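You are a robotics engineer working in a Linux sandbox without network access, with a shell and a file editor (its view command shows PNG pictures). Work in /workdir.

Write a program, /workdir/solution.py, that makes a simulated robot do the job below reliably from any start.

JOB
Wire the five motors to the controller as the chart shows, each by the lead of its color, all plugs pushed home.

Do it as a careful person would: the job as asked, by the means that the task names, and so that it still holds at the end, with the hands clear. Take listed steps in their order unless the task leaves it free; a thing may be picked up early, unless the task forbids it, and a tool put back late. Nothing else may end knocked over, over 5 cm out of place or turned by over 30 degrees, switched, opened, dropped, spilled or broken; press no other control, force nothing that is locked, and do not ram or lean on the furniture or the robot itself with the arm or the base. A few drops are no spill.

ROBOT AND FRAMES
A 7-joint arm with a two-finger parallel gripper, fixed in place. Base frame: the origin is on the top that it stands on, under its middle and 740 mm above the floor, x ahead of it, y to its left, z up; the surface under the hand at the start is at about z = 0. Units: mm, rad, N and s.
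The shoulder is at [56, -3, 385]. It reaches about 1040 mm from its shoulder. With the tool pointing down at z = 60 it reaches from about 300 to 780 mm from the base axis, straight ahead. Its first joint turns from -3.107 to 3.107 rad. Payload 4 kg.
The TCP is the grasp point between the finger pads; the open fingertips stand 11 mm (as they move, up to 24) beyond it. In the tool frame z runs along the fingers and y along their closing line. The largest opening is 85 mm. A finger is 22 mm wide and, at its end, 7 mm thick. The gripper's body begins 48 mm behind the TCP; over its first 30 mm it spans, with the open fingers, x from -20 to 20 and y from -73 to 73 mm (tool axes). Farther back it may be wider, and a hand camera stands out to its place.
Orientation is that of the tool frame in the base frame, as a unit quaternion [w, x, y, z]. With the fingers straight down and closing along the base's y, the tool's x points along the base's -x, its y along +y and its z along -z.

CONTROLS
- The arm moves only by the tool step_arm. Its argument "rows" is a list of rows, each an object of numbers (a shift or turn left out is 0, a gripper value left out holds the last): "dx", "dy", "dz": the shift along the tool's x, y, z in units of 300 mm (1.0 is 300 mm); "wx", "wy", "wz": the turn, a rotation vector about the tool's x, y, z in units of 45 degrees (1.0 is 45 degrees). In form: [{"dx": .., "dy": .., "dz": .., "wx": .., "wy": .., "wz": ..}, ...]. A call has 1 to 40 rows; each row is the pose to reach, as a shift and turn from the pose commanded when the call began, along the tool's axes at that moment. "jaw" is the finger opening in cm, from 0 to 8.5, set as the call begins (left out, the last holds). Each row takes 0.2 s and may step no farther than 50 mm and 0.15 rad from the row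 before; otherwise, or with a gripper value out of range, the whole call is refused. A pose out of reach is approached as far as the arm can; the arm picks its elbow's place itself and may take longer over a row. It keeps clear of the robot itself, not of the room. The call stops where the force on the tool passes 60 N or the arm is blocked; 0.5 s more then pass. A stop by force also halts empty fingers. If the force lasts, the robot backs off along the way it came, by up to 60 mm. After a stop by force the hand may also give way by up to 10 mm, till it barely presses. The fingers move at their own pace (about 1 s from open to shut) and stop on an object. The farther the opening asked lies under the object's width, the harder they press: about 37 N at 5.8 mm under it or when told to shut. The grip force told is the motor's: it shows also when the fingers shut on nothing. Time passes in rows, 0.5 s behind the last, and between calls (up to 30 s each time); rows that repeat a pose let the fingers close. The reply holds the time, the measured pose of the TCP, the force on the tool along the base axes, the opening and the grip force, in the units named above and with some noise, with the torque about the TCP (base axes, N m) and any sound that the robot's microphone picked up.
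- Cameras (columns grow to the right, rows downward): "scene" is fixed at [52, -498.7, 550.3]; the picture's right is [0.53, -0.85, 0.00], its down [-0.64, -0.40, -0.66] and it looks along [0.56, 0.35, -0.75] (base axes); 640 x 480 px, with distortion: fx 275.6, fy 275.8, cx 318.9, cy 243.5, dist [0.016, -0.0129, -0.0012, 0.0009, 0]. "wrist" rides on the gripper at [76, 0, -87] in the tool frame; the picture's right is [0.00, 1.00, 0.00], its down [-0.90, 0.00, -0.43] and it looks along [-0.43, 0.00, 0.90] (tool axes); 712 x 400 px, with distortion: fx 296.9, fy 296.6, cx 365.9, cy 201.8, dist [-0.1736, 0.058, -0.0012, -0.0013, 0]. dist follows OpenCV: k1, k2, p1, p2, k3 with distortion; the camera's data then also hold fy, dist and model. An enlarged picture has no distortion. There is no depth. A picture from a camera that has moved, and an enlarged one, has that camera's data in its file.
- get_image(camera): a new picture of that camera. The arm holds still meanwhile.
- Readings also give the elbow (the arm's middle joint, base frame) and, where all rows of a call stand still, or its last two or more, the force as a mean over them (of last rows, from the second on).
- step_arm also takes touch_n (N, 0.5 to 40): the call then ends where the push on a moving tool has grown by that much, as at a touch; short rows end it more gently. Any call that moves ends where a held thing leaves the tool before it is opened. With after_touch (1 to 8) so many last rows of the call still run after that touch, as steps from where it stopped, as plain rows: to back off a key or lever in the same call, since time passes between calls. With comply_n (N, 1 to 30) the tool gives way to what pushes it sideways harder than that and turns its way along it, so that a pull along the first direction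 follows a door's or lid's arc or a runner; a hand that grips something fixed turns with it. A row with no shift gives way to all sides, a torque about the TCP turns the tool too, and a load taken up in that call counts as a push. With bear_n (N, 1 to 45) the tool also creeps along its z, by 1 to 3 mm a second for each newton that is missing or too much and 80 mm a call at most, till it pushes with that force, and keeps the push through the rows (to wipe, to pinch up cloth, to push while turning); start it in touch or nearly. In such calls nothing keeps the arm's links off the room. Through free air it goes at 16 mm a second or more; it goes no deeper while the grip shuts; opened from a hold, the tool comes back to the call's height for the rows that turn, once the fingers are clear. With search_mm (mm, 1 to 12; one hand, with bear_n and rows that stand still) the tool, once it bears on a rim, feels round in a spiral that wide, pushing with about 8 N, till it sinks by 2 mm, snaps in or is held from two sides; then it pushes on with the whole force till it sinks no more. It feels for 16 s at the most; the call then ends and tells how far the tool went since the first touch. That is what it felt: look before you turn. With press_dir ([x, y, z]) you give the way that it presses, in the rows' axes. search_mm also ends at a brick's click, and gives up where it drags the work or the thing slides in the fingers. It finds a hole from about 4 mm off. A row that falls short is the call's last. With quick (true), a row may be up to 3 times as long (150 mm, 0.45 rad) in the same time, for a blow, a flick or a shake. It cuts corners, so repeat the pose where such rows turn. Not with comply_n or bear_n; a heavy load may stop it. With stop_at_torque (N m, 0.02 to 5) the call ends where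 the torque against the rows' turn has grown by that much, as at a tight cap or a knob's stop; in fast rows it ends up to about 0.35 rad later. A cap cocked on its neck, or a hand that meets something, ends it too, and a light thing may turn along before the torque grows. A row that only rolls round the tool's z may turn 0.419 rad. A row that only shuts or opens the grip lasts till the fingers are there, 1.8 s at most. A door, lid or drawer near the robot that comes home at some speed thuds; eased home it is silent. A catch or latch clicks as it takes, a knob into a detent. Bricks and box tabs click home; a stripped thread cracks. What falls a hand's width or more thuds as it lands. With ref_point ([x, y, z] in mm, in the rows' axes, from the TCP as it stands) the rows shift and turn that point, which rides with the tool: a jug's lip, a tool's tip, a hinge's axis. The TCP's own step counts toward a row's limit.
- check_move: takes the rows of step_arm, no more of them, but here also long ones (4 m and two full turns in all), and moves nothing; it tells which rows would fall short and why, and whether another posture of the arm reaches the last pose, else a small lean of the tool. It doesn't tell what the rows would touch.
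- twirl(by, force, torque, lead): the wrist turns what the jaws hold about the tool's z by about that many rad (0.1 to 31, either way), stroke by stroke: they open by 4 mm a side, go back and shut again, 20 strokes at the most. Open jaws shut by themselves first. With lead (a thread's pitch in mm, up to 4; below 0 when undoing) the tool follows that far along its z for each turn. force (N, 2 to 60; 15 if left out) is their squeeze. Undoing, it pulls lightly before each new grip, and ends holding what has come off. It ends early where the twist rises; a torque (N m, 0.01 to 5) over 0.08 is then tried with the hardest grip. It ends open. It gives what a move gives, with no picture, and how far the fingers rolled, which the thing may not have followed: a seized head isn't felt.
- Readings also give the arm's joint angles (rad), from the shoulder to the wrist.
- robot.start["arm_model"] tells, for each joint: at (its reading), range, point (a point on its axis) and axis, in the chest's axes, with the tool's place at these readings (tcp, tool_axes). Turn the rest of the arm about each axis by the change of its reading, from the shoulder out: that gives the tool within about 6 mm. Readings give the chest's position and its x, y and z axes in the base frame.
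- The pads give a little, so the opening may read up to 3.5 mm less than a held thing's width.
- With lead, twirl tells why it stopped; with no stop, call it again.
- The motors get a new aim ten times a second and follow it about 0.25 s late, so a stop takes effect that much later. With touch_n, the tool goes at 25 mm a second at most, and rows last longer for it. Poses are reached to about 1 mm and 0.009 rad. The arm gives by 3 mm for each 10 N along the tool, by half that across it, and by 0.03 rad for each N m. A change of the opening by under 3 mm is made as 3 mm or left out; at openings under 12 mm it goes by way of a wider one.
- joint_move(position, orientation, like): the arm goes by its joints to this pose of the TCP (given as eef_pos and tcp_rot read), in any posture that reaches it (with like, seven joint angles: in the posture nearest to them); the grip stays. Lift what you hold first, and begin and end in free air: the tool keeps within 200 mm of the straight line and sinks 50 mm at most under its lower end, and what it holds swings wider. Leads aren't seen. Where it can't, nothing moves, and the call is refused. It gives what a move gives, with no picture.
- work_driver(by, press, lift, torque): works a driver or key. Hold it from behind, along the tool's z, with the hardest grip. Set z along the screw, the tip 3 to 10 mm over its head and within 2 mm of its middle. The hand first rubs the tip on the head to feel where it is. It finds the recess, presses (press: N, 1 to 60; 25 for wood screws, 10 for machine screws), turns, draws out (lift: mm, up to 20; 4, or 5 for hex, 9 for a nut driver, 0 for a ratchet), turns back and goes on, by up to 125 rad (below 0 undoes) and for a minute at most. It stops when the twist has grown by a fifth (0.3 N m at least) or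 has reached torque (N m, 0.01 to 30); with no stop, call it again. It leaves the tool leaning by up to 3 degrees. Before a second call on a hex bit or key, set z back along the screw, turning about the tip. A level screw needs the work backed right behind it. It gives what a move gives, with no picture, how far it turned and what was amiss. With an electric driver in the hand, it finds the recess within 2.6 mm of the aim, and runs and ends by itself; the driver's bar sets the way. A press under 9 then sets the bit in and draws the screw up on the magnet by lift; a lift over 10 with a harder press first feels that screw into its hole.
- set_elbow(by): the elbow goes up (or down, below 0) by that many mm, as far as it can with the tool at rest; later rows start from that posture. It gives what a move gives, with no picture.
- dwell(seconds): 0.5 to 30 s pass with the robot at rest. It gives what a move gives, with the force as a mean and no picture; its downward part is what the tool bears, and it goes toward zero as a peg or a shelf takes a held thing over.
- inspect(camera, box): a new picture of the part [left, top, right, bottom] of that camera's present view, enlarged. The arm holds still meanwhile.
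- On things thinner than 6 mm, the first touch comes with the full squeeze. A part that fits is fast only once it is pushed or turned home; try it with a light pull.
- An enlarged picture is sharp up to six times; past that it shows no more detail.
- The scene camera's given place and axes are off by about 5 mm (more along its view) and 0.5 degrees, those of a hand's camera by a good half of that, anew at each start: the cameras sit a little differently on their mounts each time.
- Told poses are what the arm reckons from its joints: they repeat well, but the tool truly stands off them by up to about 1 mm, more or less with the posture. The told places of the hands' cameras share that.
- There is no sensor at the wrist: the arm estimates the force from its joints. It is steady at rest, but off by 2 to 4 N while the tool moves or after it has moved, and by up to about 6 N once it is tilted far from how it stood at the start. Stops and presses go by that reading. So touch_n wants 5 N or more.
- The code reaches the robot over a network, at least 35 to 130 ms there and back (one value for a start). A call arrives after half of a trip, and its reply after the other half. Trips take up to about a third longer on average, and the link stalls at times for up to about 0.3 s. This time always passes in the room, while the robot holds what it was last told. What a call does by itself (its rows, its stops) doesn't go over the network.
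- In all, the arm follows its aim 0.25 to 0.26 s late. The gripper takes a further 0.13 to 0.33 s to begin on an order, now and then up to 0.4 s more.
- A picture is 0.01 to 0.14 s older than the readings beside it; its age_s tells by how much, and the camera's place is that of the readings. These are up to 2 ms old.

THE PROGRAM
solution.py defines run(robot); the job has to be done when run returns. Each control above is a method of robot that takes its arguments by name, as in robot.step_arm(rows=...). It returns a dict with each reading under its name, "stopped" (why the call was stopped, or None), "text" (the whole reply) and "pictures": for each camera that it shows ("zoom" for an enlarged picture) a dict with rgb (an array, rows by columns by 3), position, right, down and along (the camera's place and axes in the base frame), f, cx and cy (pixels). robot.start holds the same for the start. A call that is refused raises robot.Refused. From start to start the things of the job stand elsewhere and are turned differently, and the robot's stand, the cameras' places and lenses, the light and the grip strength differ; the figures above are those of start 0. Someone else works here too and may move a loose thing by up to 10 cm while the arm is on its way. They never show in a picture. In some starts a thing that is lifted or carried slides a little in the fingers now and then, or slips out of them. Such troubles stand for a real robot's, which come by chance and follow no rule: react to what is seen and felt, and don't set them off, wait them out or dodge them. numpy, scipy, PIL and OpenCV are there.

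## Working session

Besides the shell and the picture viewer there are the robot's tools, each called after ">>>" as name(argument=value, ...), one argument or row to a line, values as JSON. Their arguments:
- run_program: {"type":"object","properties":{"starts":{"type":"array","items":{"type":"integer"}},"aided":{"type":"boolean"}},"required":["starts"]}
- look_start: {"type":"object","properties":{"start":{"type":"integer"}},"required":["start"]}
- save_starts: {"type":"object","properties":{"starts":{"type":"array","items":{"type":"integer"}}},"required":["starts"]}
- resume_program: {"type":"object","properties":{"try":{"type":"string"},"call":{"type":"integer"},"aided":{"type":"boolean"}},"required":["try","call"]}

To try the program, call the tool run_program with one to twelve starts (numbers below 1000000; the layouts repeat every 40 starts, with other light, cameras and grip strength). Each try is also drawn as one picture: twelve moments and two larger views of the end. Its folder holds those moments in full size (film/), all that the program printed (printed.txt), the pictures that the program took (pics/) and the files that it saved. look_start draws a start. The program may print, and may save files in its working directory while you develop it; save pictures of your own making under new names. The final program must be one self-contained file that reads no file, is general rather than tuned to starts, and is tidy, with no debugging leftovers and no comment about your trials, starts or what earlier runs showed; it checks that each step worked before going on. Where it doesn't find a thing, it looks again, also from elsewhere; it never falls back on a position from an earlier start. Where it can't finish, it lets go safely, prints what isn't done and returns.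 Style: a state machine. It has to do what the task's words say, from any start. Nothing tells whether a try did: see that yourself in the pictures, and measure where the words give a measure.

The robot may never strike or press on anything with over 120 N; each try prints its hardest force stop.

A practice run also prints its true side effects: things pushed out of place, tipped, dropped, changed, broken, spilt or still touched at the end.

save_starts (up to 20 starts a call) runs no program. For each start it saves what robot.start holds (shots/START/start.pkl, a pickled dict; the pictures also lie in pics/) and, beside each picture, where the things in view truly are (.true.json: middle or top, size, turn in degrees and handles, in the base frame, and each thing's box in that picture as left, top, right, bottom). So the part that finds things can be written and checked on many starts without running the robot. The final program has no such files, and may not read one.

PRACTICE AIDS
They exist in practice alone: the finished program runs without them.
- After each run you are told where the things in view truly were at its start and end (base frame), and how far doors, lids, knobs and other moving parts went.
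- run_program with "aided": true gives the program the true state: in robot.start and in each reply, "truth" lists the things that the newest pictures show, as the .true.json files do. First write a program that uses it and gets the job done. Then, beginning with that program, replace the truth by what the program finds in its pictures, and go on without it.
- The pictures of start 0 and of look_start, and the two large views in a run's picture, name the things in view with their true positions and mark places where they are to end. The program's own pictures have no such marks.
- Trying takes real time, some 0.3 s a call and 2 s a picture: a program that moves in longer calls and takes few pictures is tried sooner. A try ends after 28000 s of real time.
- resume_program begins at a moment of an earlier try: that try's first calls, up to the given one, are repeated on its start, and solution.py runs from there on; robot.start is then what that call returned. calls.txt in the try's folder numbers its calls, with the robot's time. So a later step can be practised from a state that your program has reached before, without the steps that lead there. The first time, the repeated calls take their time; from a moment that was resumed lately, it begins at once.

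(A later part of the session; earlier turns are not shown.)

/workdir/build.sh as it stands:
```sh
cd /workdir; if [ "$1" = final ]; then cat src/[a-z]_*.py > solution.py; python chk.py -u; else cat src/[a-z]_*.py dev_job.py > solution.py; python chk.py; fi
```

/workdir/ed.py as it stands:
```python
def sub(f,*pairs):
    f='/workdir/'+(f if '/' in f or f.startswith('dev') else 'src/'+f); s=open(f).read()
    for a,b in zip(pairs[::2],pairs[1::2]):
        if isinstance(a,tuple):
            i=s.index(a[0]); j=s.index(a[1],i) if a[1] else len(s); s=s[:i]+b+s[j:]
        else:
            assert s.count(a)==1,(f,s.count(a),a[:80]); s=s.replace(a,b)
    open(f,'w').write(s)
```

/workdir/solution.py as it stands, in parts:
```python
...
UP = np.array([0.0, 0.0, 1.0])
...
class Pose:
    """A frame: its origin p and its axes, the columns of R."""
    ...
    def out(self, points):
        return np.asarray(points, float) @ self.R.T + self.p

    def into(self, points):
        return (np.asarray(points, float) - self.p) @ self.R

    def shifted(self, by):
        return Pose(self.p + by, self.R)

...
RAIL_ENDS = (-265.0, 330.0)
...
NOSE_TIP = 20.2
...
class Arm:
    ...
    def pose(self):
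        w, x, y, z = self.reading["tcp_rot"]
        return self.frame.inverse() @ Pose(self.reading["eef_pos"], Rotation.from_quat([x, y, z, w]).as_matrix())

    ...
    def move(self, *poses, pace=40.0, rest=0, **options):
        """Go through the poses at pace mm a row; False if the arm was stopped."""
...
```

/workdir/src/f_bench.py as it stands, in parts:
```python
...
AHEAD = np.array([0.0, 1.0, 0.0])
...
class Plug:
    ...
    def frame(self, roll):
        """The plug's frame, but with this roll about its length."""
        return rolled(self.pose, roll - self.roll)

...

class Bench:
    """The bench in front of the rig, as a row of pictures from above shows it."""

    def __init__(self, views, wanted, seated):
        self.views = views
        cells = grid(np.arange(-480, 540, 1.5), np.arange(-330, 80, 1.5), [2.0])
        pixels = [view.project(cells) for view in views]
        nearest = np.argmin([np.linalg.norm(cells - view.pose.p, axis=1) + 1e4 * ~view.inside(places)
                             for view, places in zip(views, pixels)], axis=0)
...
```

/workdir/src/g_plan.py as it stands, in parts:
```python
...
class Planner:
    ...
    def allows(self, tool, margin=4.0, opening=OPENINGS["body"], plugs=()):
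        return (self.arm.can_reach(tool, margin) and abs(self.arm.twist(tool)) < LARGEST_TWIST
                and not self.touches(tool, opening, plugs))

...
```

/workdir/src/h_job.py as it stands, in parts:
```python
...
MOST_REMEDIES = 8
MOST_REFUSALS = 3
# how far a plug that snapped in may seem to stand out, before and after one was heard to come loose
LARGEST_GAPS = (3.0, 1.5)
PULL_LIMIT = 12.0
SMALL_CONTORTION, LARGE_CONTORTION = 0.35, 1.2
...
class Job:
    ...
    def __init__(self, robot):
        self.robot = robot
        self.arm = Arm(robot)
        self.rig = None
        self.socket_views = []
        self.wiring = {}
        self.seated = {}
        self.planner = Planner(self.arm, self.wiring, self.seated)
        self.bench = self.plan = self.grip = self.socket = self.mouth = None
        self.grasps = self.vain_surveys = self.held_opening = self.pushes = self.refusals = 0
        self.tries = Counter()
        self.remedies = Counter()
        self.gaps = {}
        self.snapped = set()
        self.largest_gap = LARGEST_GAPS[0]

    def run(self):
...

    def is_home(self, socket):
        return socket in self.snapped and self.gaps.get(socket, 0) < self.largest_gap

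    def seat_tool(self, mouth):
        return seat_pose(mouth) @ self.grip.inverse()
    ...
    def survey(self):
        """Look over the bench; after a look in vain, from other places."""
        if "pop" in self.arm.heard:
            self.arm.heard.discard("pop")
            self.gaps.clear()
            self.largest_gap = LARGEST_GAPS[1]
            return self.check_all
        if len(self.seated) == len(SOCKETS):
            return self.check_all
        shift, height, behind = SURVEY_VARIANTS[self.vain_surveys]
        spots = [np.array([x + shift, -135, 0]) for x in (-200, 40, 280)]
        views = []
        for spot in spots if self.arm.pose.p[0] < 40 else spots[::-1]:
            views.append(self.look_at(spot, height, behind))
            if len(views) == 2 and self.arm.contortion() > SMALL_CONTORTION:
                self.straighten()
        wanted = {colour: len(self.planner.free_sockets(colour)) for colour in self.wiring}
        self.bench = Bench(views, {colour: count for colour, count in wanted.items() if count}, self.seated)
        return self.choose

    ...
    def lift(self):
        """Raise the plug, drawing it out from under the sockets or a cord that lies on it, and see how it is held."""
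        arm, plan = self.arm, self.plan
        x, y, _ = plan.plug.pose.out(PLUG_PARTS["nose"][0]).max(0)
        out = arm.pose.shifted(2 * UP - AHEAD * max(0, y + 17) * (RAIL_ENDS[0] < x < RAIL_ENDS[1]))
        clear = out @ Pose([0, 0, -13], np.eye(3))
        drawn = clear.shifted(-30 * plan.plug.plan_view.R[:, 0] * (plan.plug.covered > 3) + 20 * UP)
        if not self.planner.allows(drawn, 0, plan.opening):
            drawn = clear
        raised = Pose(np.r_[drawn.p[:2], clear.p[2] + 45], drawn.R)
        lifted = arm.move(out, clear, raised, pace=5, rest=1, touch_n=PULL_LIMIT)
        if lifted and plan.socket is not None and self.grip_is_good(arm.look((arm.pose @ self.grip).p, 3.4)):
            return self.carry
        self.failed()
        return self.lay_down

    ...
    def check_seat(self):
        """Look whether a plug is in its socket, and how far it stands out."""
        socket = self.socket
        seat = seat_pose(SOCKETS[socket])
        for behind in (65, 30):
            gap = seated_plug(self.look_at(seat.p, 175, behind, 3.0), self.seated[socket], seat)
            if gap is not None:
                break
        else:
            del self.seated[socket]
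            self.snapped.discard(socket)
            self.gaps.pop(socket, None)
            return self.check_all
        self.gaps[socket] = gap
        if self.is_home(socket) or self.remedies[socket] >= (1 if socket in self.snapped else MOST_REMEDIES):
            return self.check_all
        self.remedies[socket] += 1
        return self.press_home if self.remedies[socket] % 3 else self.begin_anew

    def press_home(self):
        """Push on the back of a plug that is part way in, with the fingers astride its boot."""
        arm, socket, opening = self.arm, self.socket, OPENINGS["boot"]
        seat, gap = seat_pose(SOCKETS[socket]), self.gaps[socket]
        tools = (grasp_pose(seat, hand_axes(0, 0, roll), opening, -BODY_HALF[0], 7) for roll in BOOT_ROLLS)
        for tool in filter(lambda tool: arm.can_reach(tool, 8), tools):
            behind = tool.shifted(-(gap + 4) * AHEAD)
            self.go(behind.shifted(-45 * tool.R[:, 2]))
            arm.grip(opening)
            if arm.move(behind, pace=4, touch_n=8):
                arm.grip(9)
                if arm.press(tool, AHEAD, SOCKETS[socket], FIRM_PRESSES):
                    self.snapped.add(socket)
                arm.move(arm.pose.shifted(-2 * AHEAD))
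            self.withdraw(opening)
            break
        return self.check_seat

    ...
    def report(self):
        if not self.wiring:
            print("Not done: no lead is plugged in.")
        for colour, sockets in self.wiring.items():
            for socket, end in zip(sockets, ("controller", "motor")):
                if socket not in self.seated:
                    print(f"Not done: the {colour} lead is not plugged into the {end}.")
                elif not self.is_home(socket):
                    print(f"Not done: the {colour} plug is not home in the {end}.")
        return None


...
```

```bash
cd /workdir && cat src/g_plan.py
```

```text
# ---------------------------------------------------------------- what the hand must keep clear of

FINGER_END = 24.0
PAD_CORNERS = grid([-11, 11], [0], [FINGER_END - 13, FINGER_END])
# how far the fingers are open to take a plug by its body or its boot, the cord next to it, or the cord's bow
OPENINGS = {"body": 26.0, "boot": 14.0, "cord": 12.0, "bow": 20.0}
# boxes as (x0, x1, y0, y1, top): the rig and the chart behind it in the rig frame, the robot's stand in its own
RIG_BOXES = np.array([(-98, 98, 0, 80, CONTROLLER_TOP), (*RAIL_ENDS, 0, 42, 23), (-450, 550, 85, 500, 275)]
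                     + [box for x in MOTORS_X for box in ((x - 12, x + 12, -11, 0, 46), (x - 21, x + 21, 0, 42, 60),
                                                          (x - 11, x + 11, 10, 32, 86), (x - 21, x + 21, 38, 52, 126))])
STAND_BOXES = np.array([(-120, 120, -135, 260, 105), (0, 120, -60, 60, 450)])
PLUG_BOXES = np.array([(-13, NOSE_TIP, -9.5, 9.5, 7), (-20, -13, -4, 4, 4)])


@functools.lru_cache
def hand_points(opening):
    """Points all over the hand and its camera in the tool frame, with some room to spare above the pads."""
    half = opening / 2
    blocks = [(-11, 11, half, half + 7, 0, FINGER_END), (-15, 15, half, half + 17, -18, 0),
              (-16, 16, half, half + 34, -40, -18), (-23, 23, 0, max(68, half + 34), -92, -44),
              (-42, 42, 0, 46, -230, -72), (52, 102, 0, 24, -112, -62), (-66, -40, 0, 26, -160, -100),
              (40, 104, 0, 50, -220, -160)]
    points = []
    for block in np.reshape(blocks, (-1, 3, 2)):
        pitch = 7 if block[2, 0] > -50 else 15
        solid = grid(*[np.linspace(low, high, int((high - low) / pitch) + 2) for low, high in block])
        points.append(solid[((solid == block[:, 0]) | (solid == block[:, 1])).any(1)])
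    points = np.concatenate(points)
    return np.r_[points, points * [1, -1, 1]]


def in_boxes(points, boxes):
    x, y, z = points[points[:, 2] < boxes[:, 4].max()].T[..., None]
    inside = (x > boxes[:, 0]) & (x < boxes[:, 1]) & (y > boxes[:, 2]) & (y < boxes[:, 3]) & (z < boxes[:, 4])
    return bool(inside.any())


def tip_height(tool, opening):
    """How far the lowest corner of the fingertips is above the bench."""
    return tool.p[2] + tool.R[2, 2] * FINGER_END - np.abs(tool.R[2, :2]) @ [11, opening / 2 + 7]


def grasp_pose(handle, axes, opening, front, depth):
    """The tool with these axes in a handle's frame, its pads reaching front mm along it and depth mm below it.

    Where the bench is in the way they reach less deep."""
    corners = PAD_CORNERS @ axes.T
    down = axes[:, 2] * [0, 1, 1] / -axes[2, 2]
    tool = handle @ Pose(down * (depth + corners[:, 2].min()) + [front - corners[:, 0].max(), 0, 0], axes)
    way = handle.R @ down
    return tool.shifted(way * max(0, -tip_height(tool, opening)) / way[2])


def bite(handle, tool):
    """How far the closed pads reach below a handle's middle."""
    return -handle.into(tool.out(PAD_CORNERS))[:, 2].min()


def snag_cost(points, tool, opening):
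    """What speaks against a grasp for the cords that the fingers would land on or, worse, catch."""
    x, y, z = tool.into(points).T
    weights = ramp(FINGER_END - z, -1.5, 2.5) * np.where(np.abs(y) < opening / 2 + 2, 1.0, 0.5)
    return weights[(np.abs(x) < 12) & (np.abs(y) < opening / 2 + 8)].sum() / 4


# ---------------------------------------------------------------- what to do next

BENCH_MIDDLE = np.array([30.0, -135.0, 0.0])
HOVER = 60.0
STANDOFF = 50.0
HANGING_HEIGHT = 385.0
WIRED_DEPTH = 140.0
BOOT_FRONT, BOOT_ADVANCE = -15.0, 5.0
# The pads square a plug's body, so only a hand that holds the round boot can roll to reach farther.
BODY_LEANS = (0.0, 0.15, 0.3, 0.45)
BOOT_ROLLS = (0.0, -0.08, 0.08, -0.16, 0.16, -0.23, 0.23, -0.3, 0.3)
MOVING_GRIPS = grid([0, np.pi], [0, -0.25, 0.25, -0.5, 0.5, -0.75], [0, -0.25, 0.25])
# Ways to lay a hanging lead down toward its right socket, in rad and in mm from that socket: the hand's
# heading, its way and its place at first, and the place and heading at which the other plug comes to rest.
LAYINGS = [(0.35, 0.35, (-200, -149), (-190, -145), 2.93), (-0.17, -0.17, (-170, -120), (-198, -97), 2.7),
           (-0.7, -0.7, (-130, -120), (-150, -75), 2.3), (0.35, -0.7, (-130, -110), (-165, -122), 2.57),
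           (0.75, -0.17, (-160, -105), (-175, -148), 2.83)]
# the costs of laying a plug down elsewhere, and of hauling at a lead's bow or unplugging it to begin anew
MOVING_COST, LAST_RESORT_COST = 5.0, 8.5
# about what laying the rest of the lead adds to the cost of its first plug
FIRST_PLUG_COST = 3.0
CLOSE_LOOK_SWINGS = np.array([[0, -0.3, 0], [0.38, 0, 0], [0, 0.3, 0]])


@dataclass(eq=False)
class Plan:
    """Take a part of a lead with the tool in a pose; then put the plug into a socket, or else lay it down better.

    handle is the pose of what is taken, length its distance from the plug, and laying the way through the air."""
    cost: float
    plug: Plug = None
    part: str = "body"
    tool: Pose = None
    handle: Pose = None
    socket: int = None
    length: float = 0.0
    laying: tuple = ()
    last_resort: bool = False

    @property
    def opening(self):
        return OPENINGS[self.part]

    @property
    def laying_key(self):
        """What tells this way of laying the lead from the others."""
        return self.socket, tuple(self.laying[0].p)


def cheapest(plans, possible=lambda plan: True):
    return next(filter(possible, sorted(filter(None, plans), key=lambda plan: plan.cost)), None)


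class Planner:
    """Chooses poses that the arm can reach without touching anything."""

    def __init__(self, arm, wiring, seated):
        self.arm, self.wiring, self.seated = arm, wiring, seated
        self.failures = []
        self.misses = Counter()
        self.fumbles = Counter()
        self.layings_used = Counter()

    # ---- where the hand can be

    def touches(self, tool, opening, plugs=()):
        points = tool.out(hand_points(opening))
        plugged = [box for x, y, _ in SOCKETS[list(self.seated)]
                   for box in ((x - 9, x + 9, y - 24, y, 41), (x - 5, x + 5, y - 50, y, 38))]
        return (points[:, 2].min() < -1 or in_boxes(points, np.vstack([RIG_BOXES, *plugged]))
                or in_boxes(self.arm.frame.out(points), STAND_BOXES)
                or any(in_boxes(plug.plan_view.into(points), PLUG_BOXES) for plug in plugs))

    def allows(self, tool, margin=4.0, opening=OPENINGS["body"], plugs=()):
        return (self.arm.can_reach(tool, margin) and abs(self.arm.twist(tool)) < LARGEST_TWIST
                and not self.touches(tool, opening, plugs))

    def allows_grasp(self, tool, opening, plugs=()):
        near = [plug for plug in plugs if np.linalg.norm(plug.pose.p - tool.p) < 150]
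        return (self.allows(tool, 4, opening, near)
                and all(self.allows(tool.shifted(-back * tool.R[:, 2]), 0, opening) for back in (20, 40, HOVER)))

    def allows_plugging(self, grip, socket, opening, margin):
        """A margin below zero forgives that much of reach and room."""
        tool = (seat_pose(SOCKETS[socket]) @ grip.inverse()).shifted(min(margin, 0) * AHEAD)
        return self.allows(tool, margin, opening) and self.allows(tool.shifted(-STANDOFF * AHEAD), 0, opening)

    def tilted(self, pose, about, swings=np.zeros((1, 3))):
        """A pose swung about a point in some ways, all of them tilted as far as reach and room demand, or []."""
        pivot = unit(np.cross(about - self.arm.shoulder, UP))
        tilts = sorted(grid(np.linspace(-0.8, 0.8, 21), [0, 0.2, 0.4, 0.6]), key=lambda tilt: np.hypot(*tilt))
        for size, (angle, lean) in itertools.product((1, 0.6), tilts):
            poses = [pose.turned(pivot * angle + [lean, 0, 0] + size * swing, about) for swing in swings]
            if all(self.allows(each, 12) for each in poses):
                return poses
        return []

    def viewpoints(self, target, height, behind, swings=np.zeros((1, 3))):
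        """Poses with the camera above and behind a target."""
        axes = hand_axes(np.pi / 2)
        return self.tilted(Pose(target + height * UP - behind * AHEAD - axes @ self.arm.mount.p, axes), target, swings)

    def aloft(self, place, height, heading):
        point = np.r_[place[:2], height]
        return self.tilted(Pose(point, hand_axes(heading)), point)

    def route(self, goal):
        """Poses that lead to a goal over everything that is in the way."""
        here, opening = self.arm.pose, max(OPENINGS["boot"], round(self.arm.opening))
        for height in (85, 110, 140, 190, 260, 340):
            route = [pose.shifted(UP * max(0, height - pose.p[2])) for pose in (here, goal)] + [goal]
            steps = [step for step in self.arm.path(route, 25) if step.p[2] > height - 1]
            if not any(self.touches(step.shifted(-10 * UP), opening) for step in steps):
                break
        return route

    # ---- ways to take a lead

    def free_sockets(self, colour):
        return [socket for socket in self.wiring[colour] if socket not in self.seated]

    def setback(self, part, place):
        """What earlier failures with the same part at this place add to a plan's cost."""
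        return 3.0 * sum(part == other and np.linalg.norm(place - there) < 12 for other, there in self.failures)

    def plugging_plan(self, plug, socket, others=()):
        """The best way to take a plug so that it can go into a socket, or None."""
        plans = []
        for roll, lean, skew, front, depth in itertools.product(
                plug.body_rolls, BODY_LEANS, (0, -0.2, 0.2), (7.5, 5.0), (7, 2)):
            frame = plug.frame(roll).turned(UP * skew, plug.pose.p)
            tool = grasp_pose(frame, hand_axes(0, lean), OPENINGS["body"], front, depth)
            cost = (1.5 * lean + 3 * abs(skew) + (7.5 - front) / 8 + ramp(bite(frame, tool), 4, 1) * (1 + 4 * lean)
                    + 2 * abs(plug.pitch) + abs(roll) + 4 * abs(plug.roll - roll) + plug.covered / 25)
            if bite(frame, tool) > 0.5:
                plans.append(Plan(cost, plug, "body", tool, frame, socket))
        for roll in BOOT_ROLLS if plug.covered < 10 and abs(plug.pitch) < 0.45 else ():
            tool = grasp_pose(plug.pose, hand_axes(0, 0, roll), OPENINGS["boot"], BOOT_FRONT, 9)
            cost = 1.5 + 2 * abs(roll) + 4 * abs(plug.pitch) + 2 * abs(plug.roll) + plug.covered / 8
            if bite(rolled(plug.pose, roll), tool) > 1.2 and tool.R[2, 2] < -0.75:
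                plans.append(Plan(cost, plug, "boot", tool, plug.pose, socket))
        for plan in plans:
            plan.cost += (snag_cost(plug.around, plan.tool, plan.opening) + self.setback(plan.part, plug.pose.p)
                          + self.misses[socket, plan.part])

        def possible(plan):
            grip = (plan.tool.inverse() @ plan.handle).shifted([3 * (plan.part == "boot"), 0, 0])
            return (self.allows_plugging(grip, socket, plan.opening, 8)
                    and self.allows_grasp(plan.tool, plan.opening, others))

        return cheapest(plans, possible)

    def moving_plan(self, plug, others):
        """The best way to take a plug or its cord just to lay it down elsewhere, or None."""
        # each hold: its cost, the part, its length from the plug, a frame to grasp in, the pads' front, the handle
        roll_to_undo = np.clip(plug.roll, -1, 1)
        holds = [(4 * abs(plug.roll - roll), "body", 0.0, plug.frame(roll), 9.0, plug.frame(roll))
                 for roll in plug.body_rolls]
        holds += [(0.5 + 3 * abs(roll - roll_to_undo / 2), "boot", 0.0, plug.frame(roll), BOOT_FRONT + 1,
                   plug.frame(roll_to_undo)) for roll in {0, roll_to_undo / 2}]
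        holds += [(1.5 + length / 50, "cord", length, place, 11.0, place) for length, place in plug.cord if length > 36]
        plans = []
        for base, part, length, frame, front, handle in holds:
            for (flip, lean, roll), depth in itertools.product(MOVING_GRIPS, (9, 3.5)):
                tool = grasp_pose(frame, hand_axes(flip, lean, roll), OPENINGS[part], front, depth)
                cost = (base + abs(lean) + 4 * abs(roll) + max(0, 2 - bite(frame, tool)) + self.setback(part, handle.p)
                        + (depth < 5) * (0.8 + 3 * abs(lean)) + snag_cost(plug.around, tool, OPENINGS[part]))
                plans.append(Plan(MOVING_COST + cost, plug, part, tool, handle, None, length))
        return cheapest(plans, lambda plan: self.allows_grasp(plan.tool, plan.opening, others))

    def hauling_plan(self, colour, bench):
        """The best way to take a loose lead by its bow, far from the middle of the bench, or None."""
        others = np.vstack([points for other, points in bench.points.items() if other != colour])
        plans = []
        for place in bench.stretches(colour):
            near = others[np.linalg.norm(others - place.p, axis=1) < 30]
            base = (self.setback("bow", place.p) + len(near) / 15
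                    + max(0, 4 - np.linalg.norm(place.p - BENCH_MIDDLE) / 100))
            for flip, lean, roll in MOVING_GRIPS:
                tool = grasp_pose(place, hand_axes(flip, lean, roll), OPENINGS["bow"], 11.0, 9)
                cost = base + abs(lean) + 12 * abs(roll)
                plans.append(Plan(cost, Plug(colour, place, seen_close=True), "bow", tool, place))
        return cheapest(plans, lambda plan: self.allows_grasp(plan.tool, plan.opening, bench.plugs))

    def unplugging_plan(self, socket, gap=0.0):
        """The best way to take a plug that is in a socket so that it can go in again, or None."""
        colour = self.seated.pop(socket)
        plan = self.plugging_plan(Plug(colour, seat_pose(SOCKETS[socket] - gap * AHEAD), seen_close=True), socket)
        self.seated[socket] = colour
        if plan and plan.part == "boot":
            # this plug can't give way, so the fingers come down well behind its body
            back = -BOOT_ADVANCE * AHEAD
            return replace(plan, tool=plan.tool.shifted(back), handle=plan.handle.shifted(back))
        return plan

    def last_resort(self, colour, bench):
        """For a lead whose loose plugs can't be used: haul it to a better place or, if it is begun, unplug it."""
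        if len(self.free_sockets(colour)) == 2:
            plan = self.hauling_plan(colour, bench)
        else:
            plan = self.unplugging_plan(next(socket for socket in self.wiring[colour] if socket in self.seated))
            if plan:
                self.add_laying(plan, None, bench)
        return plan and replace(plan, cost=LAST_RESORT_COST, last_resort=True)

    # ---- keeping the leads out of each other's way

    def covering(self, colour, plug):
        """How likely the lead's cord, once it is wired, hangs over this plug."""
        left, right = sorted(SOCKETS[list(self.wiring[colour]), 0])
        x, y = plug.pose.p[:2]
        legs = np.hypot(min(abs(x - left), abs(x - right)), max(0, -WIRED_DEPTH - y))
        bottom = np.hypot(max(left - x, x - right, 0), y + WIRED_DEPTH)
        return max(np.exp(-(min(legs, bottom) / 28) ** 2), 0.15 * (left < x < right))

    def order_costs(self, bench):
        """For each lead, what speaks against wiring it next; a lead that is begun comes first."""
        untouched = [colour for colour in self.wiring if len(self.free_sockets(colour)) == 2]
        harm = {}
        for first, later in itertools.permutations(untouched, 2):
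            covers = [self.covering(first, plug) for plug in bench.plugs if plug.colour == later]
            harm[first, later] = 4 * sum(covers) + 14 * min(covers, default=0)
        costs = {colour: np.inf if colour in untouched else 0.0 for colour in self.wiring}
        for order in itertools.permutations(untouched) if untouched else ():
            cost = 12 + sum(harm[pair] for pair in itertools.combinations(order, 2))
            costs[order[0]] = min(cost, costs[order[0]])
        return costs

    def effort(self, plug, socket):
        """About what it will cost to get a plug from its place into a socket."""
        plan = self.plugging_plan(plug, socket)
        near_stand = np.linalg.norm((plug.pose.p - self.arm.shoulder)[:2]) < 220
        return min(plan.cost, 4.0) if plan else 4.0 + 4 * near_stand

    def add_laying(self, plan, twin, bench):
        """For a lead's first plug: leave the other one lying, or lift the whole lead and lay it down on top."""
        mouth, colour = SOCKETS[plan.socket] * [1, 1, 0], plan.plug.colour
        second = next(socket for socket in self.wiring[colour] if socket != plan.socket)
        side = np.sign(mouth[0] - SOCKETS[second, 0])
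        seated = seat_pose(SOCKETS[plan.socket]) @ plan.handle.inverse() @ plan.tool
        end, options = plan.plug.end, []
        plan.cost += 5 * (end == -side)
        if (twin and end == side and side * (mouth[0] - twin.pose.p[0]) > 35
                and np.linalg.norm(twin.pose.p - mouth) < 230 and np.linalg.norm(plan.plug.pose.p - mouth) < 180
                and self.arm.turns_directly(plan.tool, seated)):
            options.append((self.effort(twin, second), ()))

        def mirrored(angle):
            return angle if side > 0 else np.pi - angle

        for heading, way, start, rest, rest_heading in LAYINGS:
            start, rest = (mouth * [1, 0, 0] + [side * x, y, 0] for x, y in (start, rest))
            poses = [self.aloft(start + along * level(mirrored(way)), height, mirrored(heading))
                     for along, height in ((0, HANGING_HEIGHT), (0, 330), (120, 230))]
            laying = tuple(itertools.chain(*poses))
            if all(poses) and all(self.arm.turns_directly(pose, seated) for pose in laying):
                resting = Plug(colour, flat_pose(*rest[:2], mirrored(rest_heading), BODY_HALF[2]))
                on_plugs = sum(np.linalg.norm(plug.pose.p - rest) < 45 for plug in bench.plugs if plug.colour != colour)
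                cost = (1 + 2 * (plan.part == "boot") + 10 * bench.clutter(rest, 40, colour) + on_plugs
                        + 2 * self.layings_used[replace(plan, laying=laying).laying_key])
                options.append((cost + self.effort(resting, second), laying))
        cost, plan.laying = min(options, key=lambda option: option[0], default=(8.0, ()))
        plan.cost += cost

    def plans_for(self, plug, bench, ceiling):
        """What can be done with a plug for less than a ceiling. A plan without a tool pose asks for a closer look."""
        others = [other for other in bench.plugs if other is not plug]
        twin = next((other for other in others if other.colour == plug.colour), None)
        free = self.free_sockets(plug.colour)
        plans = list(filter(None, (self.plugging_plan(plug, socket, others) for socket in free)))
        handy = [plan for plan in plans if plan.cost < MOVING_COST and (
            len(free) == 1 or plug.end * (SOCKETS[plan.socket, 0] - SOCKETS[free, 0].mean()) >= 0)]
        for plan in plans:
            if len(free) == 2 and plan.cost < ceiling:
                self.add_laying(plan, twin, bench)
        extra = FIRST_PLUG_COST * (len(free) == 2) + self.fumbles[plug.colour]
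        if not handy and MOVING_COST + extra < ceiling:
            move = self.moving_plan(plug, others) if plug.seen_close else Plan(MOVING_COST + 1, plug)
            plans += [replace(move, cost=move.cost + extra)] if move else []
        return [replace(plan, cost=plan.cost + self.setback("look", plug.pose.p)) for plan in plans]

    def choose(self, bench):
        """The cheapest next step, or None."""
        order, best = self.order_costs(bench), Plan(np.inf)
        for colour in sorted(filter(self.free_sockets, order), key=order.get):
            plans = []
            ceiling = best.cost - order[colour]
            for plug in bench.plugs:
                if plug.colour == colour and ceiling > 0:
                    plans += self.plans_for(plug, bench, ceiling)
                    ceiling = min([ceiling] + [plan.cost for plan in plans])
            extra = FIRST_PLUG_COST * (len(self.free_sockets(colour)) == 2)
            resort = LAST_RESORT_COST + 2 * extra < ceiling and self.last_resort(colour, bench)
            plans += [replace(resort, cost=resort.cost + 2 * extra)] if resort else []
            best = cheapest([best] + [replace(plan, cost=plan.cost + order[colour]) for plan in plans])
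        return best if best.plug else None

    def cord_strain(self, plan, plug):
        """What speaks against a pose for a plug whose cord comes from a socket; inf if it would be taut or looped.

        A plug that didn't lie flat wants its cord drawn out, so that loops and twists can leave it."""
        for socket in set(self.wiring[plan.plug.colour]) & set(self.seated):
            anchor = seat_pose(SOCKETS[socket])
            x, y, _ = plug.p - anchor.out([-21, 0, 0])
            natural = -np.pi / 2 + 1.8 * np.arctan2(x, -y)
            bends = np.linalg.norm(anchor.out([-56, 0, 0]) - plug.out([-56 - max(plan.length - 45, 0), 0, 0]))
            slack = CORD_LENGTH - 85 - plan.length - bends
            twisted = plan.plug.seen_close and abs(plan.plug.roll) > 0.4
            toward = np.sign(SOCKETS[self.free_sockets(plan.plug.colour)[0], 0] - anchor.p[0])
            if slack < 0 or bends < 70 or toward * x < 30:
                return np.inf
            return abs(wrap(heading_of(plug.R[:, 0]) - natural)) + twisted * slack / 25
        return abs(wrap(heading_of(plug.R[:, 0]) - np.pi / 2)) / 2

    def resting_place(self, plan, grip, bench):
        """The tool's pose for laying down what it holds (grip, in the tool frame), clear and within easy reach."""
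        colour, held = plan.plug.colour, self.arm.pose @ grip
        free = self.free_sockets(colour)
        others = [other for other in bench.plugs if other is not plan.plug]
        places = []
        for x, y, swing in grid(range(-280, 340, 15), range(-175, -69, 15), np.linspace(-1.65, 1.65, 7)):
            plug = flat_pose(x, y, np.pi / 2 + swing, BODY_HALF[2])
            if plug.out([-30 - plan.length, 0, 0])[1] > -215:
                reach = np.linalg.norm((plug.p - self.arm.shoulder)[:2])
                moved = np.linalg.norm((plug.p - plan.plug.pose.p)[:2])
                places.append((max(0, abs(reach - 490) - 150) / 25 + np.linalg.norm(plug.p - held.p) / 200
                               + np.linalg.norm(SOCKETS[free] - plug.p, axis=1).min() / 200
                               + self.cord_strain(plan, plug) + 3 * (moved < 30 and plan.socket is None)
                               + sum(self.setback(part, plug.p) for part in ("body", "boot")), plug))
        best = (np.inf, None)
        for cost, plug in sorted(places, key=lambda place: place[0]):
            if cost >= best[0]:
                break
            cost += 25 * bench.clutter(plug.out([-10, 0, 0]), 42, colour)
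            cost += 3 * sum(np.linalg.norm(other.pose.p - plug.p) < 45 for other in others)
            tool = (plug @ Pose([-plan.length, 0, -4 * (plan.part in ("cord", "bow"))], np.eye(3))) @ grip.inverse()
            tool = tool.shifted(UP * max(0, -tip_height(tool, plan.opening)))
            cost += 6 * (not self.arm.turns_directly(self.arm.pose, tool))
            if cost < best[0] and self.allows_grasp(tool, plan.opening, others):
                cost += min(self.effort(Plug(colour, plug), socket) for socket in free)
                best = min(best, (cost, tool), key=lambda item: item[0])
        return best[1]
```

```bash
cd /workdir && cat src/e_arm.py && cat dev_job.py
```

```text
# ---------------------------------------------------------------- the arm

UPPER_ARM, FOREARM, WRIST_TO_TCP = 421.0, 314.5, 309.5
SHORTEST_REACH, LONGEST_REACH = 252.0, 728.0
LARGEST_TWIST = 2.9
WIDEST_OPENING = 85.0
# with the upper arm any steeper than this, the elbow tends to swing out to one side
LEAST_SLANT = 0.1


class Arm:
    """Moves the tool and takes pictures; all poses are in self.frame."""

    def __init__(self, robot):
        self.robot = robot
        self.reading = robot.start
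        self.frame = BASE
        joints = np.add(robot.start["chest position"], robot.start["arm_model"]["point"])
        self.shoulder_in_base = np.r_[joints[0, :2], joints[1, 2]]
        self.camera_error = np.zeros(6)
        self.gains = np.ones(3)
        self.heard = set()
        self.wide = View(robot.start["pictures"]["wrist"])
        self.mount = self.pose.inverse() @ self.wide.told

    @property
    def pose(self):
        w, x, y, z = self.reading["tcp_rot"]
        return self.frame.inverse() @ Pose(self.reading["eef_pos"], Rotation.from_quat([x, y, z, w]).as_matrix())

    @property
    def shoulder(self):
        return self.frame.into(self.shoulder_in_base)

    @property
    def force(self):
        return np.array(self.reading["ft_force"]) @ self.frame.R

    @property
    def opening(self):
        return self.reading["grip_width"]

    @property
    def is_gripping(self):
        return self.reading["grasp_force"] > 5

    def call(self, control, **arguments):
        reply = getattr(self.robot, control)(**arguments)
        for sounds in re.findall(r"heard:(.*)", reply["text"]):
            self.heard.update(re.findall(r"\w+", sounds))
        return reply

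    def wrist(self, pose):
        """The wrist's place as seen from the shoulder."""
        return pose.p - WRIST_TO_TCP * pose.R[:, 2] - self.shoulder

    def bends(self, pose):
        """The upper arm's slant and the elbow's bend in this pose, with the elbow up."""
        wrist = self.wrist(pose)
        reach = np.linalg.norm(wrist)
        cosines = [wrist[2] / reach, (UPPER_ARM ** 2 + reach ** 2 - FOREARM ** 2) / (2 * UPPER_ARM * reach),
                   (reach ** 2 - UPPER_ARM ** 2 - FOREARM ** 2) / (2 * UPPER_ARM * FOREARM)]
        slant, inner, elbow = np.arccos(np.clip(cosines, -1, 1))
        return slant - inner, elbow

    def can_reach(self, pose, margin=0.0):
        return (SHORTEST_REACH + margin <= np.linalg.norm(self.wrist(pose)) <= LONGEST_REACH - margin
                and self.bends(pose)[0] > LEAST_SLANT)

    def split(self, pose):
        """The tool's heading, and the tilt that is left when that is taken out."""
        axis = np.cross(-UP, pose.R[:, 2])
        tilt = unit(axis) * np.arctan2(np.linalg.norm(axis), -pose.R[2, 2])
        return heading_of(-(turn(-tilt) @ pose.R)[:, 0]), tilt

    def bearing(self, pose):
        return heading_of(self.wrist(pose))

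    def twist(self, pose):
        """About the last joint's angle in this pose, with the elbow up."""
        return wrap(self.split(pose)[0] - self.bearing(pose) - np.pi)

    def turns_directly(self, start, goal):
        """Whether the last joint lets the tool turn the short way between two poses, which spares a cord a twist."""
        swing = wrap(self.split(goal)[0] - self.split(start)[0]) - wrap(self.bearing(goal) - self.bearing(start))
        return abs(self.twist(start) + swing) < np.pi

    def path(self, poses, pace):
        """Small steps through the poses, turning the way that the last joint allows."""
        here = self.pose
        twist = self.reading["joint angles"][6]
        twist += wrap(self.twist(here) - twist)
        steps = []
        for goal in poses:
            (heading, tilt), (goal_heading, goal_tilt) = self.split(here), self.split(goal)
            swing = wrap(goal_heading - heading)
            change = swing - wrap(self.bearing(goal) - self.bearing(here))
            if abs(twist + change) > np.pi and abs(twist + change) > abs(twist) + 0.05:
                extra = -2 * np.pi * np.sign(twist + change)
                swing, change = swing + extra, change + extra
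            twist += change
            angle = abs(swing) + np.linalg.norm(goal_tilt - tilt)
            count = int(np.ceil(max(np.linalg.norm(goal.p - here.p) / pace, angle / min(0.14, pace / 180), 1e-3)))
            for part in np.arange(1, count + 1) / count:
                steps.append(Pose(here.p + part * (goal.p - here.p),
                                  turn(tilt + part * (goal_tilt - tilt)) @ hand_axes(heading + part * swing)))
            here = goal
        return steps

    def run_rows(self, steps, base, **options):
        rows = []
        for step in steps:
            local = base.inverse() @ step
            values = np.r_[local.p / 300, turn_vector(local.R) / (np.pi / 4)]
            rows.append(dict(zip(("dx", "dy", "dz", "wx", "wy", "wz"), map(float, values))))
        self.reading = self.call("step_arm", rows=rows, **options)
        return self.reading["stopped"] is None

    def move(self, *poses, pace=40.0, rest=0, **options):
        """Go through the poses at pace mm a row; False if the arm was stopped."""
        steps = self.path(poses, pace)
        steps += steps[-1:] * rest
        base = self.pose
        while steps:
            count = 1
            while count < min(len(steps), 40) and np.linalg.norm(turn_vector(base.R.T @ steps[count].R)) < 2.9:
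                count += 1
            if not self.run_rows(steps[:count], base, **options):
                return False
            base, steps = steps[count - 1], steps[count:]
        return True

    def is_at(self, pose):
        return np.linalg.norm(self.pose.p - pose.p) < 4 and np.linalg.norm(turn_vector(self.pose.R.T @ pose.R)) < 0.05

    def press(self, goal, way, pivot, schedule):
        """Push toward a pose with each (force, turn about the pivot) until a snap is heard, then ease off.

        The arm gives and bends under the load, so it is aimed ahead by what it gave before. True if it snapped."""
        aim, unloaded = self.pose, self.force
        push, give, bend = 0.0, 0.0, np.zeros(3)
        self.heard.discard("snap")

        def aim_at(target):
            change = aim.inverse() @ target
            count = int(max(np.linalg.norm(change.p) / 3, np.linalg.norm(turn_vector(change.R)) / 0.018, 1))
            parts = np.arange(1, count + 1) / count
            steps = [aim @ Pose(part * change.p, turn(part * turn_vector(change.R))) for part in parts]
            return self.run_rows(steps, aim)

        for force, rock in schedule:
            wanted, growth = goal.turned(rock, pivot), min(force / max(push, 5), 2.5)
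            lead = (self.pose.p - wanted.p) @ way + min(give * growth, give + 16) + 1.5 if give else 3.0
            target = Pose(wanted.p + min(lead, 55) * way, turn(bend * growth) @ wanted.R)
            aim = target if aim_at(target) else self.pose
            push = (unloaded - self.force) @ way
            give, bend = (aim.p - self.pose.p) @ way, turn_vector(aim.R @ self.pose.R.T)
            if "snap" in self.heard or self.reading["stopped"] or (self.pose.p - goal.p) @ way > 4:
                break
        aim_at(Pose(aim.p - give * way, goal.R))
        return "snap" in self.heard

    def plain_posture(self, pose):
        """About the joints' angles for a pose, with the elbow up and the wrist straight."""
        slant, elbow = self.bends(pose)
        bearing = wrap(self.bearing(pose) + heading_of(self.frame.R[:, 0]))
        return np.array([bearing, slant, 0, elbow, 0, np.pi - slant - elbow, self.twist(pose)])

    def contortion(self):
        """By how many rad the shoulder, the elbow's swing or the forearm's roll has left the plain posture."""
        return np.abs(self.plain_posture(self.pose) - self.reading["joint angles"])[[0, 2, 4]].max()

    def straighten(self, pose):
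        """Go by the joints to a pose, in the plain posture."""
        goal = self.frame @ pose
        orientation = np.roll(Rotation.from_matrix(goal.R).as_quat(), 1)
        try:
            self.reading = self.call("joint_move", position=goal.p.tolist(), orientation=orientation.tolist(),
                                     like=self.plain_posture(pose).tolist())
        except self.robot.Refused:
            self.reading = self.call("set_elbow", by=300)

    def grip(self, opening):
        self.reading = self.call("step_arm", rows=[{}], jaw=min(opening, WIDEST_OPENING) / 10)

    def camera_view(self, pose):
        """The hand camera's view as it would be with the tool in this pose."""
        self.wide.told = pose @ self.mount
        self.wide.correct(self.camera_error)
        return self.wide

    def look(self, target=None, zoom=1.0):
        """A picture from the hand, enlarged around a point if one is given."""
        if target is None:
            picture = self.call("get_image", camera="wrist")["pictures"]["wrist"]
        else:
            wide = self.camera_view(self.pose)
            half = wide.size / 2 / zoom
            middle = np.clip(wide.project(target), half, wide.size - half)
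            box = [int(v) for v in np.r_[middle - half, middle + half]]
            picture = self.call("inspect", camera="wrist", box=box)["pictures"]["zoom"]
        return colour_maps(View(picture, self.camera_error, self.frame), self.gains)


# ---- dev only
import pickle, time as _time
LOG=[]; OUT=[]; FORCE=[]; STOP_AFTER_ALIGN=False
def P(*a): OUT.append(' '.join(str(x) for x in a))
def V(a,n=0): return '['+' '.join(('%.'+str(n)+'f')%x for x in np.ravel(a))+']'
class Rec:
    def __init__(s,robot): s.r=robot; s.start=robot.start; s.Refused=robot.Refused; s.job=None; s.tag=''; s.n=0; s.pressing=None; s.low=999; s.J=[]; s.jm=0
    def __getattr__(s,n):
        f=getattr(s.r,n)
        def g(**kw):
            r=f(**kw); s.n+=1; arm=s.job.arm
            if 'elbow' in r:
                s.low=min(s.low,r['elbow'][2]); s.J.append(np.r_[s.n,r['joint angles'],r['elbow'],r['eef_pos']])
                for l in r['text'].split('\n'):
                    if l.startswith('out of reach'): P('    #%d SHORT'%s.n,l[49:150])
            if n in('joint_move','set_elbow'): P('    JOINT',V(arm.reading['joint angles'],2),'->',V(r['joint angles'],2)); s.jm+=1
            heard=[l for l in r['text'].split('\n') if l.startswith('heard')]
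            if n in('inspect','get_image'):
                for k,p in r['pictures'].items():
                    q=dict(p); q['rgb']=cv2.imencode('.png',p['rgb'])[1]
                    OUT[max(i for i,l in enumerate(OUT) if l[0]!=' ')]+=' p%d'%len(LOG)
                    LOG.append(dict(tag=s.tag,cam=kw['camera'],pic=q,truth=r.get('truth'),err=arm.camera_error.copy(),gains=arm.gains.copy(),tool=(arm.pose.p,arm.pose.R),frame=(arm.frame.p,arm.frame.R),jaw=arm.opening,seated=dict(s.job.seated),shoulder=arm.shoulder,
                        colour=s.job.plan.plug.colour if s.job.plan else None,spot=s.job.plan.plug.pose.p if s.job.plan else None,socket=s.job.socket,grip=(s.job.grip.p,s.job.grip.R) if s.job.grip else None))
                if heard: P('    ',*heard)
            elif s.pressing is not None:
                OUT[-1]+=' %.0fN/%.1f'%(-(np.array(r['ft_force'])@arm.frame.R)[1],(arm.frame.into(r['eef_pos'])-s.pressing.p)[1])+''.join(' '+h[7:] for h in heard)+(' STOP '+r['stopped'][:60] if r.get('stopped') else '')
            elif r.get('stopped') or heard:
                P('    #%d'%s.n,V(arm.frame.into(r['eef_pos']),1),'F',V(np.array(r['ft_force'])@arm.frame.R),r['grip_width'],(r['stopped'] or '').replace('the force on the tool changed by as much as was asked; the commanded pose now lies on the','T#').split('#')[0].replace('stopped in row ','r')[:60],*heard)
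            return r
        return g
def _grip(g): return V(g.p,1)+V(np.degrees(turn_vector(np.diag([-1,1,-1.])@g.R)),1)
def _wrap(name,show):
    f=globals()[name]
    def g(*a,**k):
        r=f(*a,**k); show(a,r); return r
    globals()[name]=g
def _plug(p): return '%s%s%d'%(p.colour[0],V(p.pose.p[:2]),np.degrees(p.heading))
def run(robot):
    rec=Rec(robot); job=Job(rec); rec.job=job; arm=job.arm; state=job.find_rig; line=[]; t0=_time.process_time()
    _wrap('held_plug',lambda a,r:P('    held',_grip(arm.pose.inverse()@r[0]),'%.2f'%r[1],arm.opening,'prior',_grip(arm.pose.inverse()@a[2])))
    _wrap('boot_held_plug',lambda a,r:P('    boot',None if r is None else V(np.degrees(turn_vector(a[2].R.T@r.R))[:2],1),arm.opening))
    _wrap('crossed_share',lambda a,r:r>0.01 and P('    crossed %.2f'%r))
    _wrap('resting_plug',lambda a,r:P('    close %.2f'%r[0],V(r[1].p,1)))
    _wrap('seated_plug',lambda a,r:P('    gap',job.socket,r if r is None else '%.1f'%r))
    _wrap('find_socket',lambda a,r:a[1] is BASE and P('    socket',None if r is None else V(a[0].pose.p+a[0].rays(r)[0]*(a[0].rays(r)[0]@(a[2]-a[0].pose.p))-a[2],1)))
    _wrap('calibrate',lambda a,r:P('    agreeing',r[2]))
    pr=arm.press
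    def press(goal,*a):
        P('    press'); rec.pressing=goal; r=pr(goal,*a); rec.pressing=None; OUT[-1]+=' jaw %.1f'%arm.opening; return r
    arm.press=press
    rp=job.planner.resting_place
    def resting_place(plan,grip,bench):
        r=rp(plan,grip,bench); P('    rest',None if r is None else V((r@grip).p)+' hd %d'%np.degrees(heading_of((r@grip).R[:,0]))); return r
    job.planner.resting_place=resting_place
    try:
        while state:
            name=state.__name__; rec.tag=name
            if name!='check_all': P('%s #%d t=%.0f'%(name,rec.n,arm.reading['time_s']))
            state=state(); nxt=state.__name__ if state else ''; p=job.plan
            if name in('find_rig','align'): P('    shoulder',V(arm.shoulder,1),'err',V(arm.camera_error[:3],1),V(arm.camera_error[3:]*1000,1),'frame',V(arm.frame.p,1),'%.4f'%heading_of(arm.frame.R[:,0]))
            if name=='read_chart':
                n=sum(e['tag']==name for e in LOG)//4
                if n!=1 or job.wiring!={'red':(0,5),'green':(1,6),'blue':(2,7),'yellow':(3,8),'orange':(4,9)}: line.append('CHART%d%s'%(n,job.wiring))
            if name=='unplug' and p.plug.colour in FORCE: FORCE.remove(p.plug.colour)
            if name=='survey' and nxt=='choose': job.bench.plugs=[q for q in job.bench.plugs if q.colour not in FORCE or len(job.planner.free_sockets(q.colour))==2]
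            if name=='survey' and nxt=='choose': P('   ',*[_plug(q) for q in job.bench.plugs])
            if name=='choose' and p:
                q=p.plug; P('    plan',_plug(q),'z%.0f p%d r%d cov%d'%(q.pose.p[2],np.degrees(q.pitch),np.degrees(q.roll),q.covered),'sock',p.socket,p.part,'%.0f'%p.length,'cost %.1f'%p.cost+' end%d'%q.end*(len(job.planner.free_sockets(q.colour))==2)+' RESORT'*p.last_resort,
                  *(['lean/roll',V(np.degrees(np.arcsin([-p.tool.R[2,0],p.tool.R[2,1]]))),'tip %.0f snag %.1f reach %.0f'%(tip_height(p.tool,p.opening),snag_cost(q.around,p.tool,p.opening),np.linalg.norm(arm.wrist(p.tool)))] if p.tool else []),*(['lay',V(p.laying[0].p[:2]),'%d'%np.degrees(arm.split(p.laying[0])[0])] if p.laying else []))
            if name=='grasp': P('    jaw',job.held_opening); line.append(p.plug.colour[0]+(str(p.socket)+'b'*(p.part=='boot')+'^'*bool(p.laying) if p.socket is not None else dict(body='M',boot='B',cord='C',bow='H')[p.part])+'U'*(nxt=='unplug')+'!'*(nxt not in('lift','unplug')))
            if name=='unplug' and nxt!='carry': line[-1]+='!unp'
            if name in('lift','carry','line_up') and nxt=='lay_down' and p.socket is not None: line[-1]+='!'+name[:3]
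            if name=='push' and nxt!='survey': line[-1]+={'line_up':'+','lay_down':'v'}.get(nxt,'~')
            if name=='align' and STOP_AFTER_ALIGN: print(*[l for l in OUT if 'shoulder' in l or 'agreeing' in l],sep='\n'); break
            if name=='press_home': line.append('P%d'%job.socket)
            if name=='look_closely' and nxt=='survey': line.append('?')
            if name=='survey' and nxt=='check_all' and len(job.seated)<10: line.append('POP')
    finally:
        print(' '.join(line),'| seated',len(job.seated),'snapped',len(job.snapped),'gaps %.1f..%.1f'%(min(job.gaps.values(),default=9),max(job.gaps.values(),default=9)),'cpu %.0f'%(_time.process_time()-t0),'elbow %.0f'%rec.low,'J%d'%rec.jm,'short %d'%sum('SHORT' in l for l in OUT))
        open('trace.txt','w').write('\n'.join(OUT)); pickle.dump(dict(log=LOG,J=np.array(rec.J)),open('log.pkl','wb'))
```

```bash
cd /workdir && cp -r src old/src_040 && python - <<'EOF'
from ed import sub
sub('f_bench.py',
('''    @property
    def covered(self):''','class Bench:'),
'''    @property
    def cover(self):
        """For the points of other cords over the plug or the first stretch of its cord: how far ahead they lie."""
        x, y, z = self.frame(0).into(self.around).T
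        return x[(x > -45) & (x < NOSE_TIP) & (np.abs(y) < 8) & (z > 2)]

    @property
    def covered(self):
        return len(self.cover)


''')
sub('g_plan.py',
'''        return route

''','''        return route

    def way_up(self, plan, tool):
        """Poses that raise a plug from just over the bench, drawing it away from a cord that lies across it."""
        plug, along = plan.plug, plan.plug.plan_view.R[:, 0]
        if plug.covered > 3 and plug.cover.mean() > -5:
            if self.allows(tool.shifted(-30 * along + 20 * UP), 0, plan.opening):
                return [tool.shifted(-30 * along + 45 * UP)]
        elif plug.covered > 3:
            for distance in (40, 28, 16):
                if (plug.pose.out([NOSE_TIP + distance, 0, 0])[1] < NEAR_SOCKETS
                        and self.allows(tool.shifted((distance + 15) * along), 0, plan.opening)):
                    return [tool.shifted(distance * along + height * UP) for height in (0, 45)]
        return [tool.shifted(45 * UP)]

''',
'''STANDOFF = 50.0
''','''STANDOFF = 50.0
# a plug's nose that lies beyond this line may catch under the sockets
NEAR_SOCKETS = -17.0
''')
sub('h_job.py',
'''# how far a plug that snapped in may seem to stand out, before and after one was heard to come loose
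LARGEST_GAPS = (3.0, 1.5)
''','''# how far a plug that snapped in may seem to stand out, before and after it is pressed once more
SNUG_GAP, LARGEST_GAP = 1.4, 3.0
''',
'''        self.largest_gap = LARGEST_GAPS[0]
''','',
'''    def is_home(self, socket):
        return socket in self.snapped and self.gaps.get(socket, 0) < self.largest_gap

''','',
'''            self.largest_gap = LARGEST_GAPS[1]
''','',
('''        out = arm.pose.shifted(2 * UP - AHEAD''','''        if lifted and plan.socket is not None'''),
'''        out = arm.pose.shifted(2 * UP - AHEAD * max(0, y - NEAR_SOCKETS) * (RAIL_ENDS[0] < x < RAIL_ENDS[1]))
        clear = out @ Pose([0, 0, -13], np.eye(3))
        lifted = arm.move(out, clear, *self.planner.way_up(plan, clear), pace=5, rest=1, touch_n=PULL_LIMIT)
''',
('''        self.gaps[socket] = gap
''','''    def press_home(self):'''),
'''        pressed_again = socket in self.gaps
        self.gaps[socket] = gap
        if pressed_again and gap > LARGEST_GAP:
            self.snapped.discard(socket)
        if socket in self.snapped and (gap < SNUG_GAP or pressed_again) or self.remedies[socket] >= MOST_REMEDIES:
            return self.check_all
        self.remedies[socket] += 1
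        return self.press_home if socket in self.snapped or self.remedies[socket] % 3 else self.begin_anew

''',
'''                elif not self.is_home(socket):''','''                elif socket not in self.snapped or self.gaps.get(socket, 0) > LARGEST_GAP:''')
EOF
sh build.sh; grep -n "is_home\|largest_gap" solution.py
```

```text
ok 2021 lines
```

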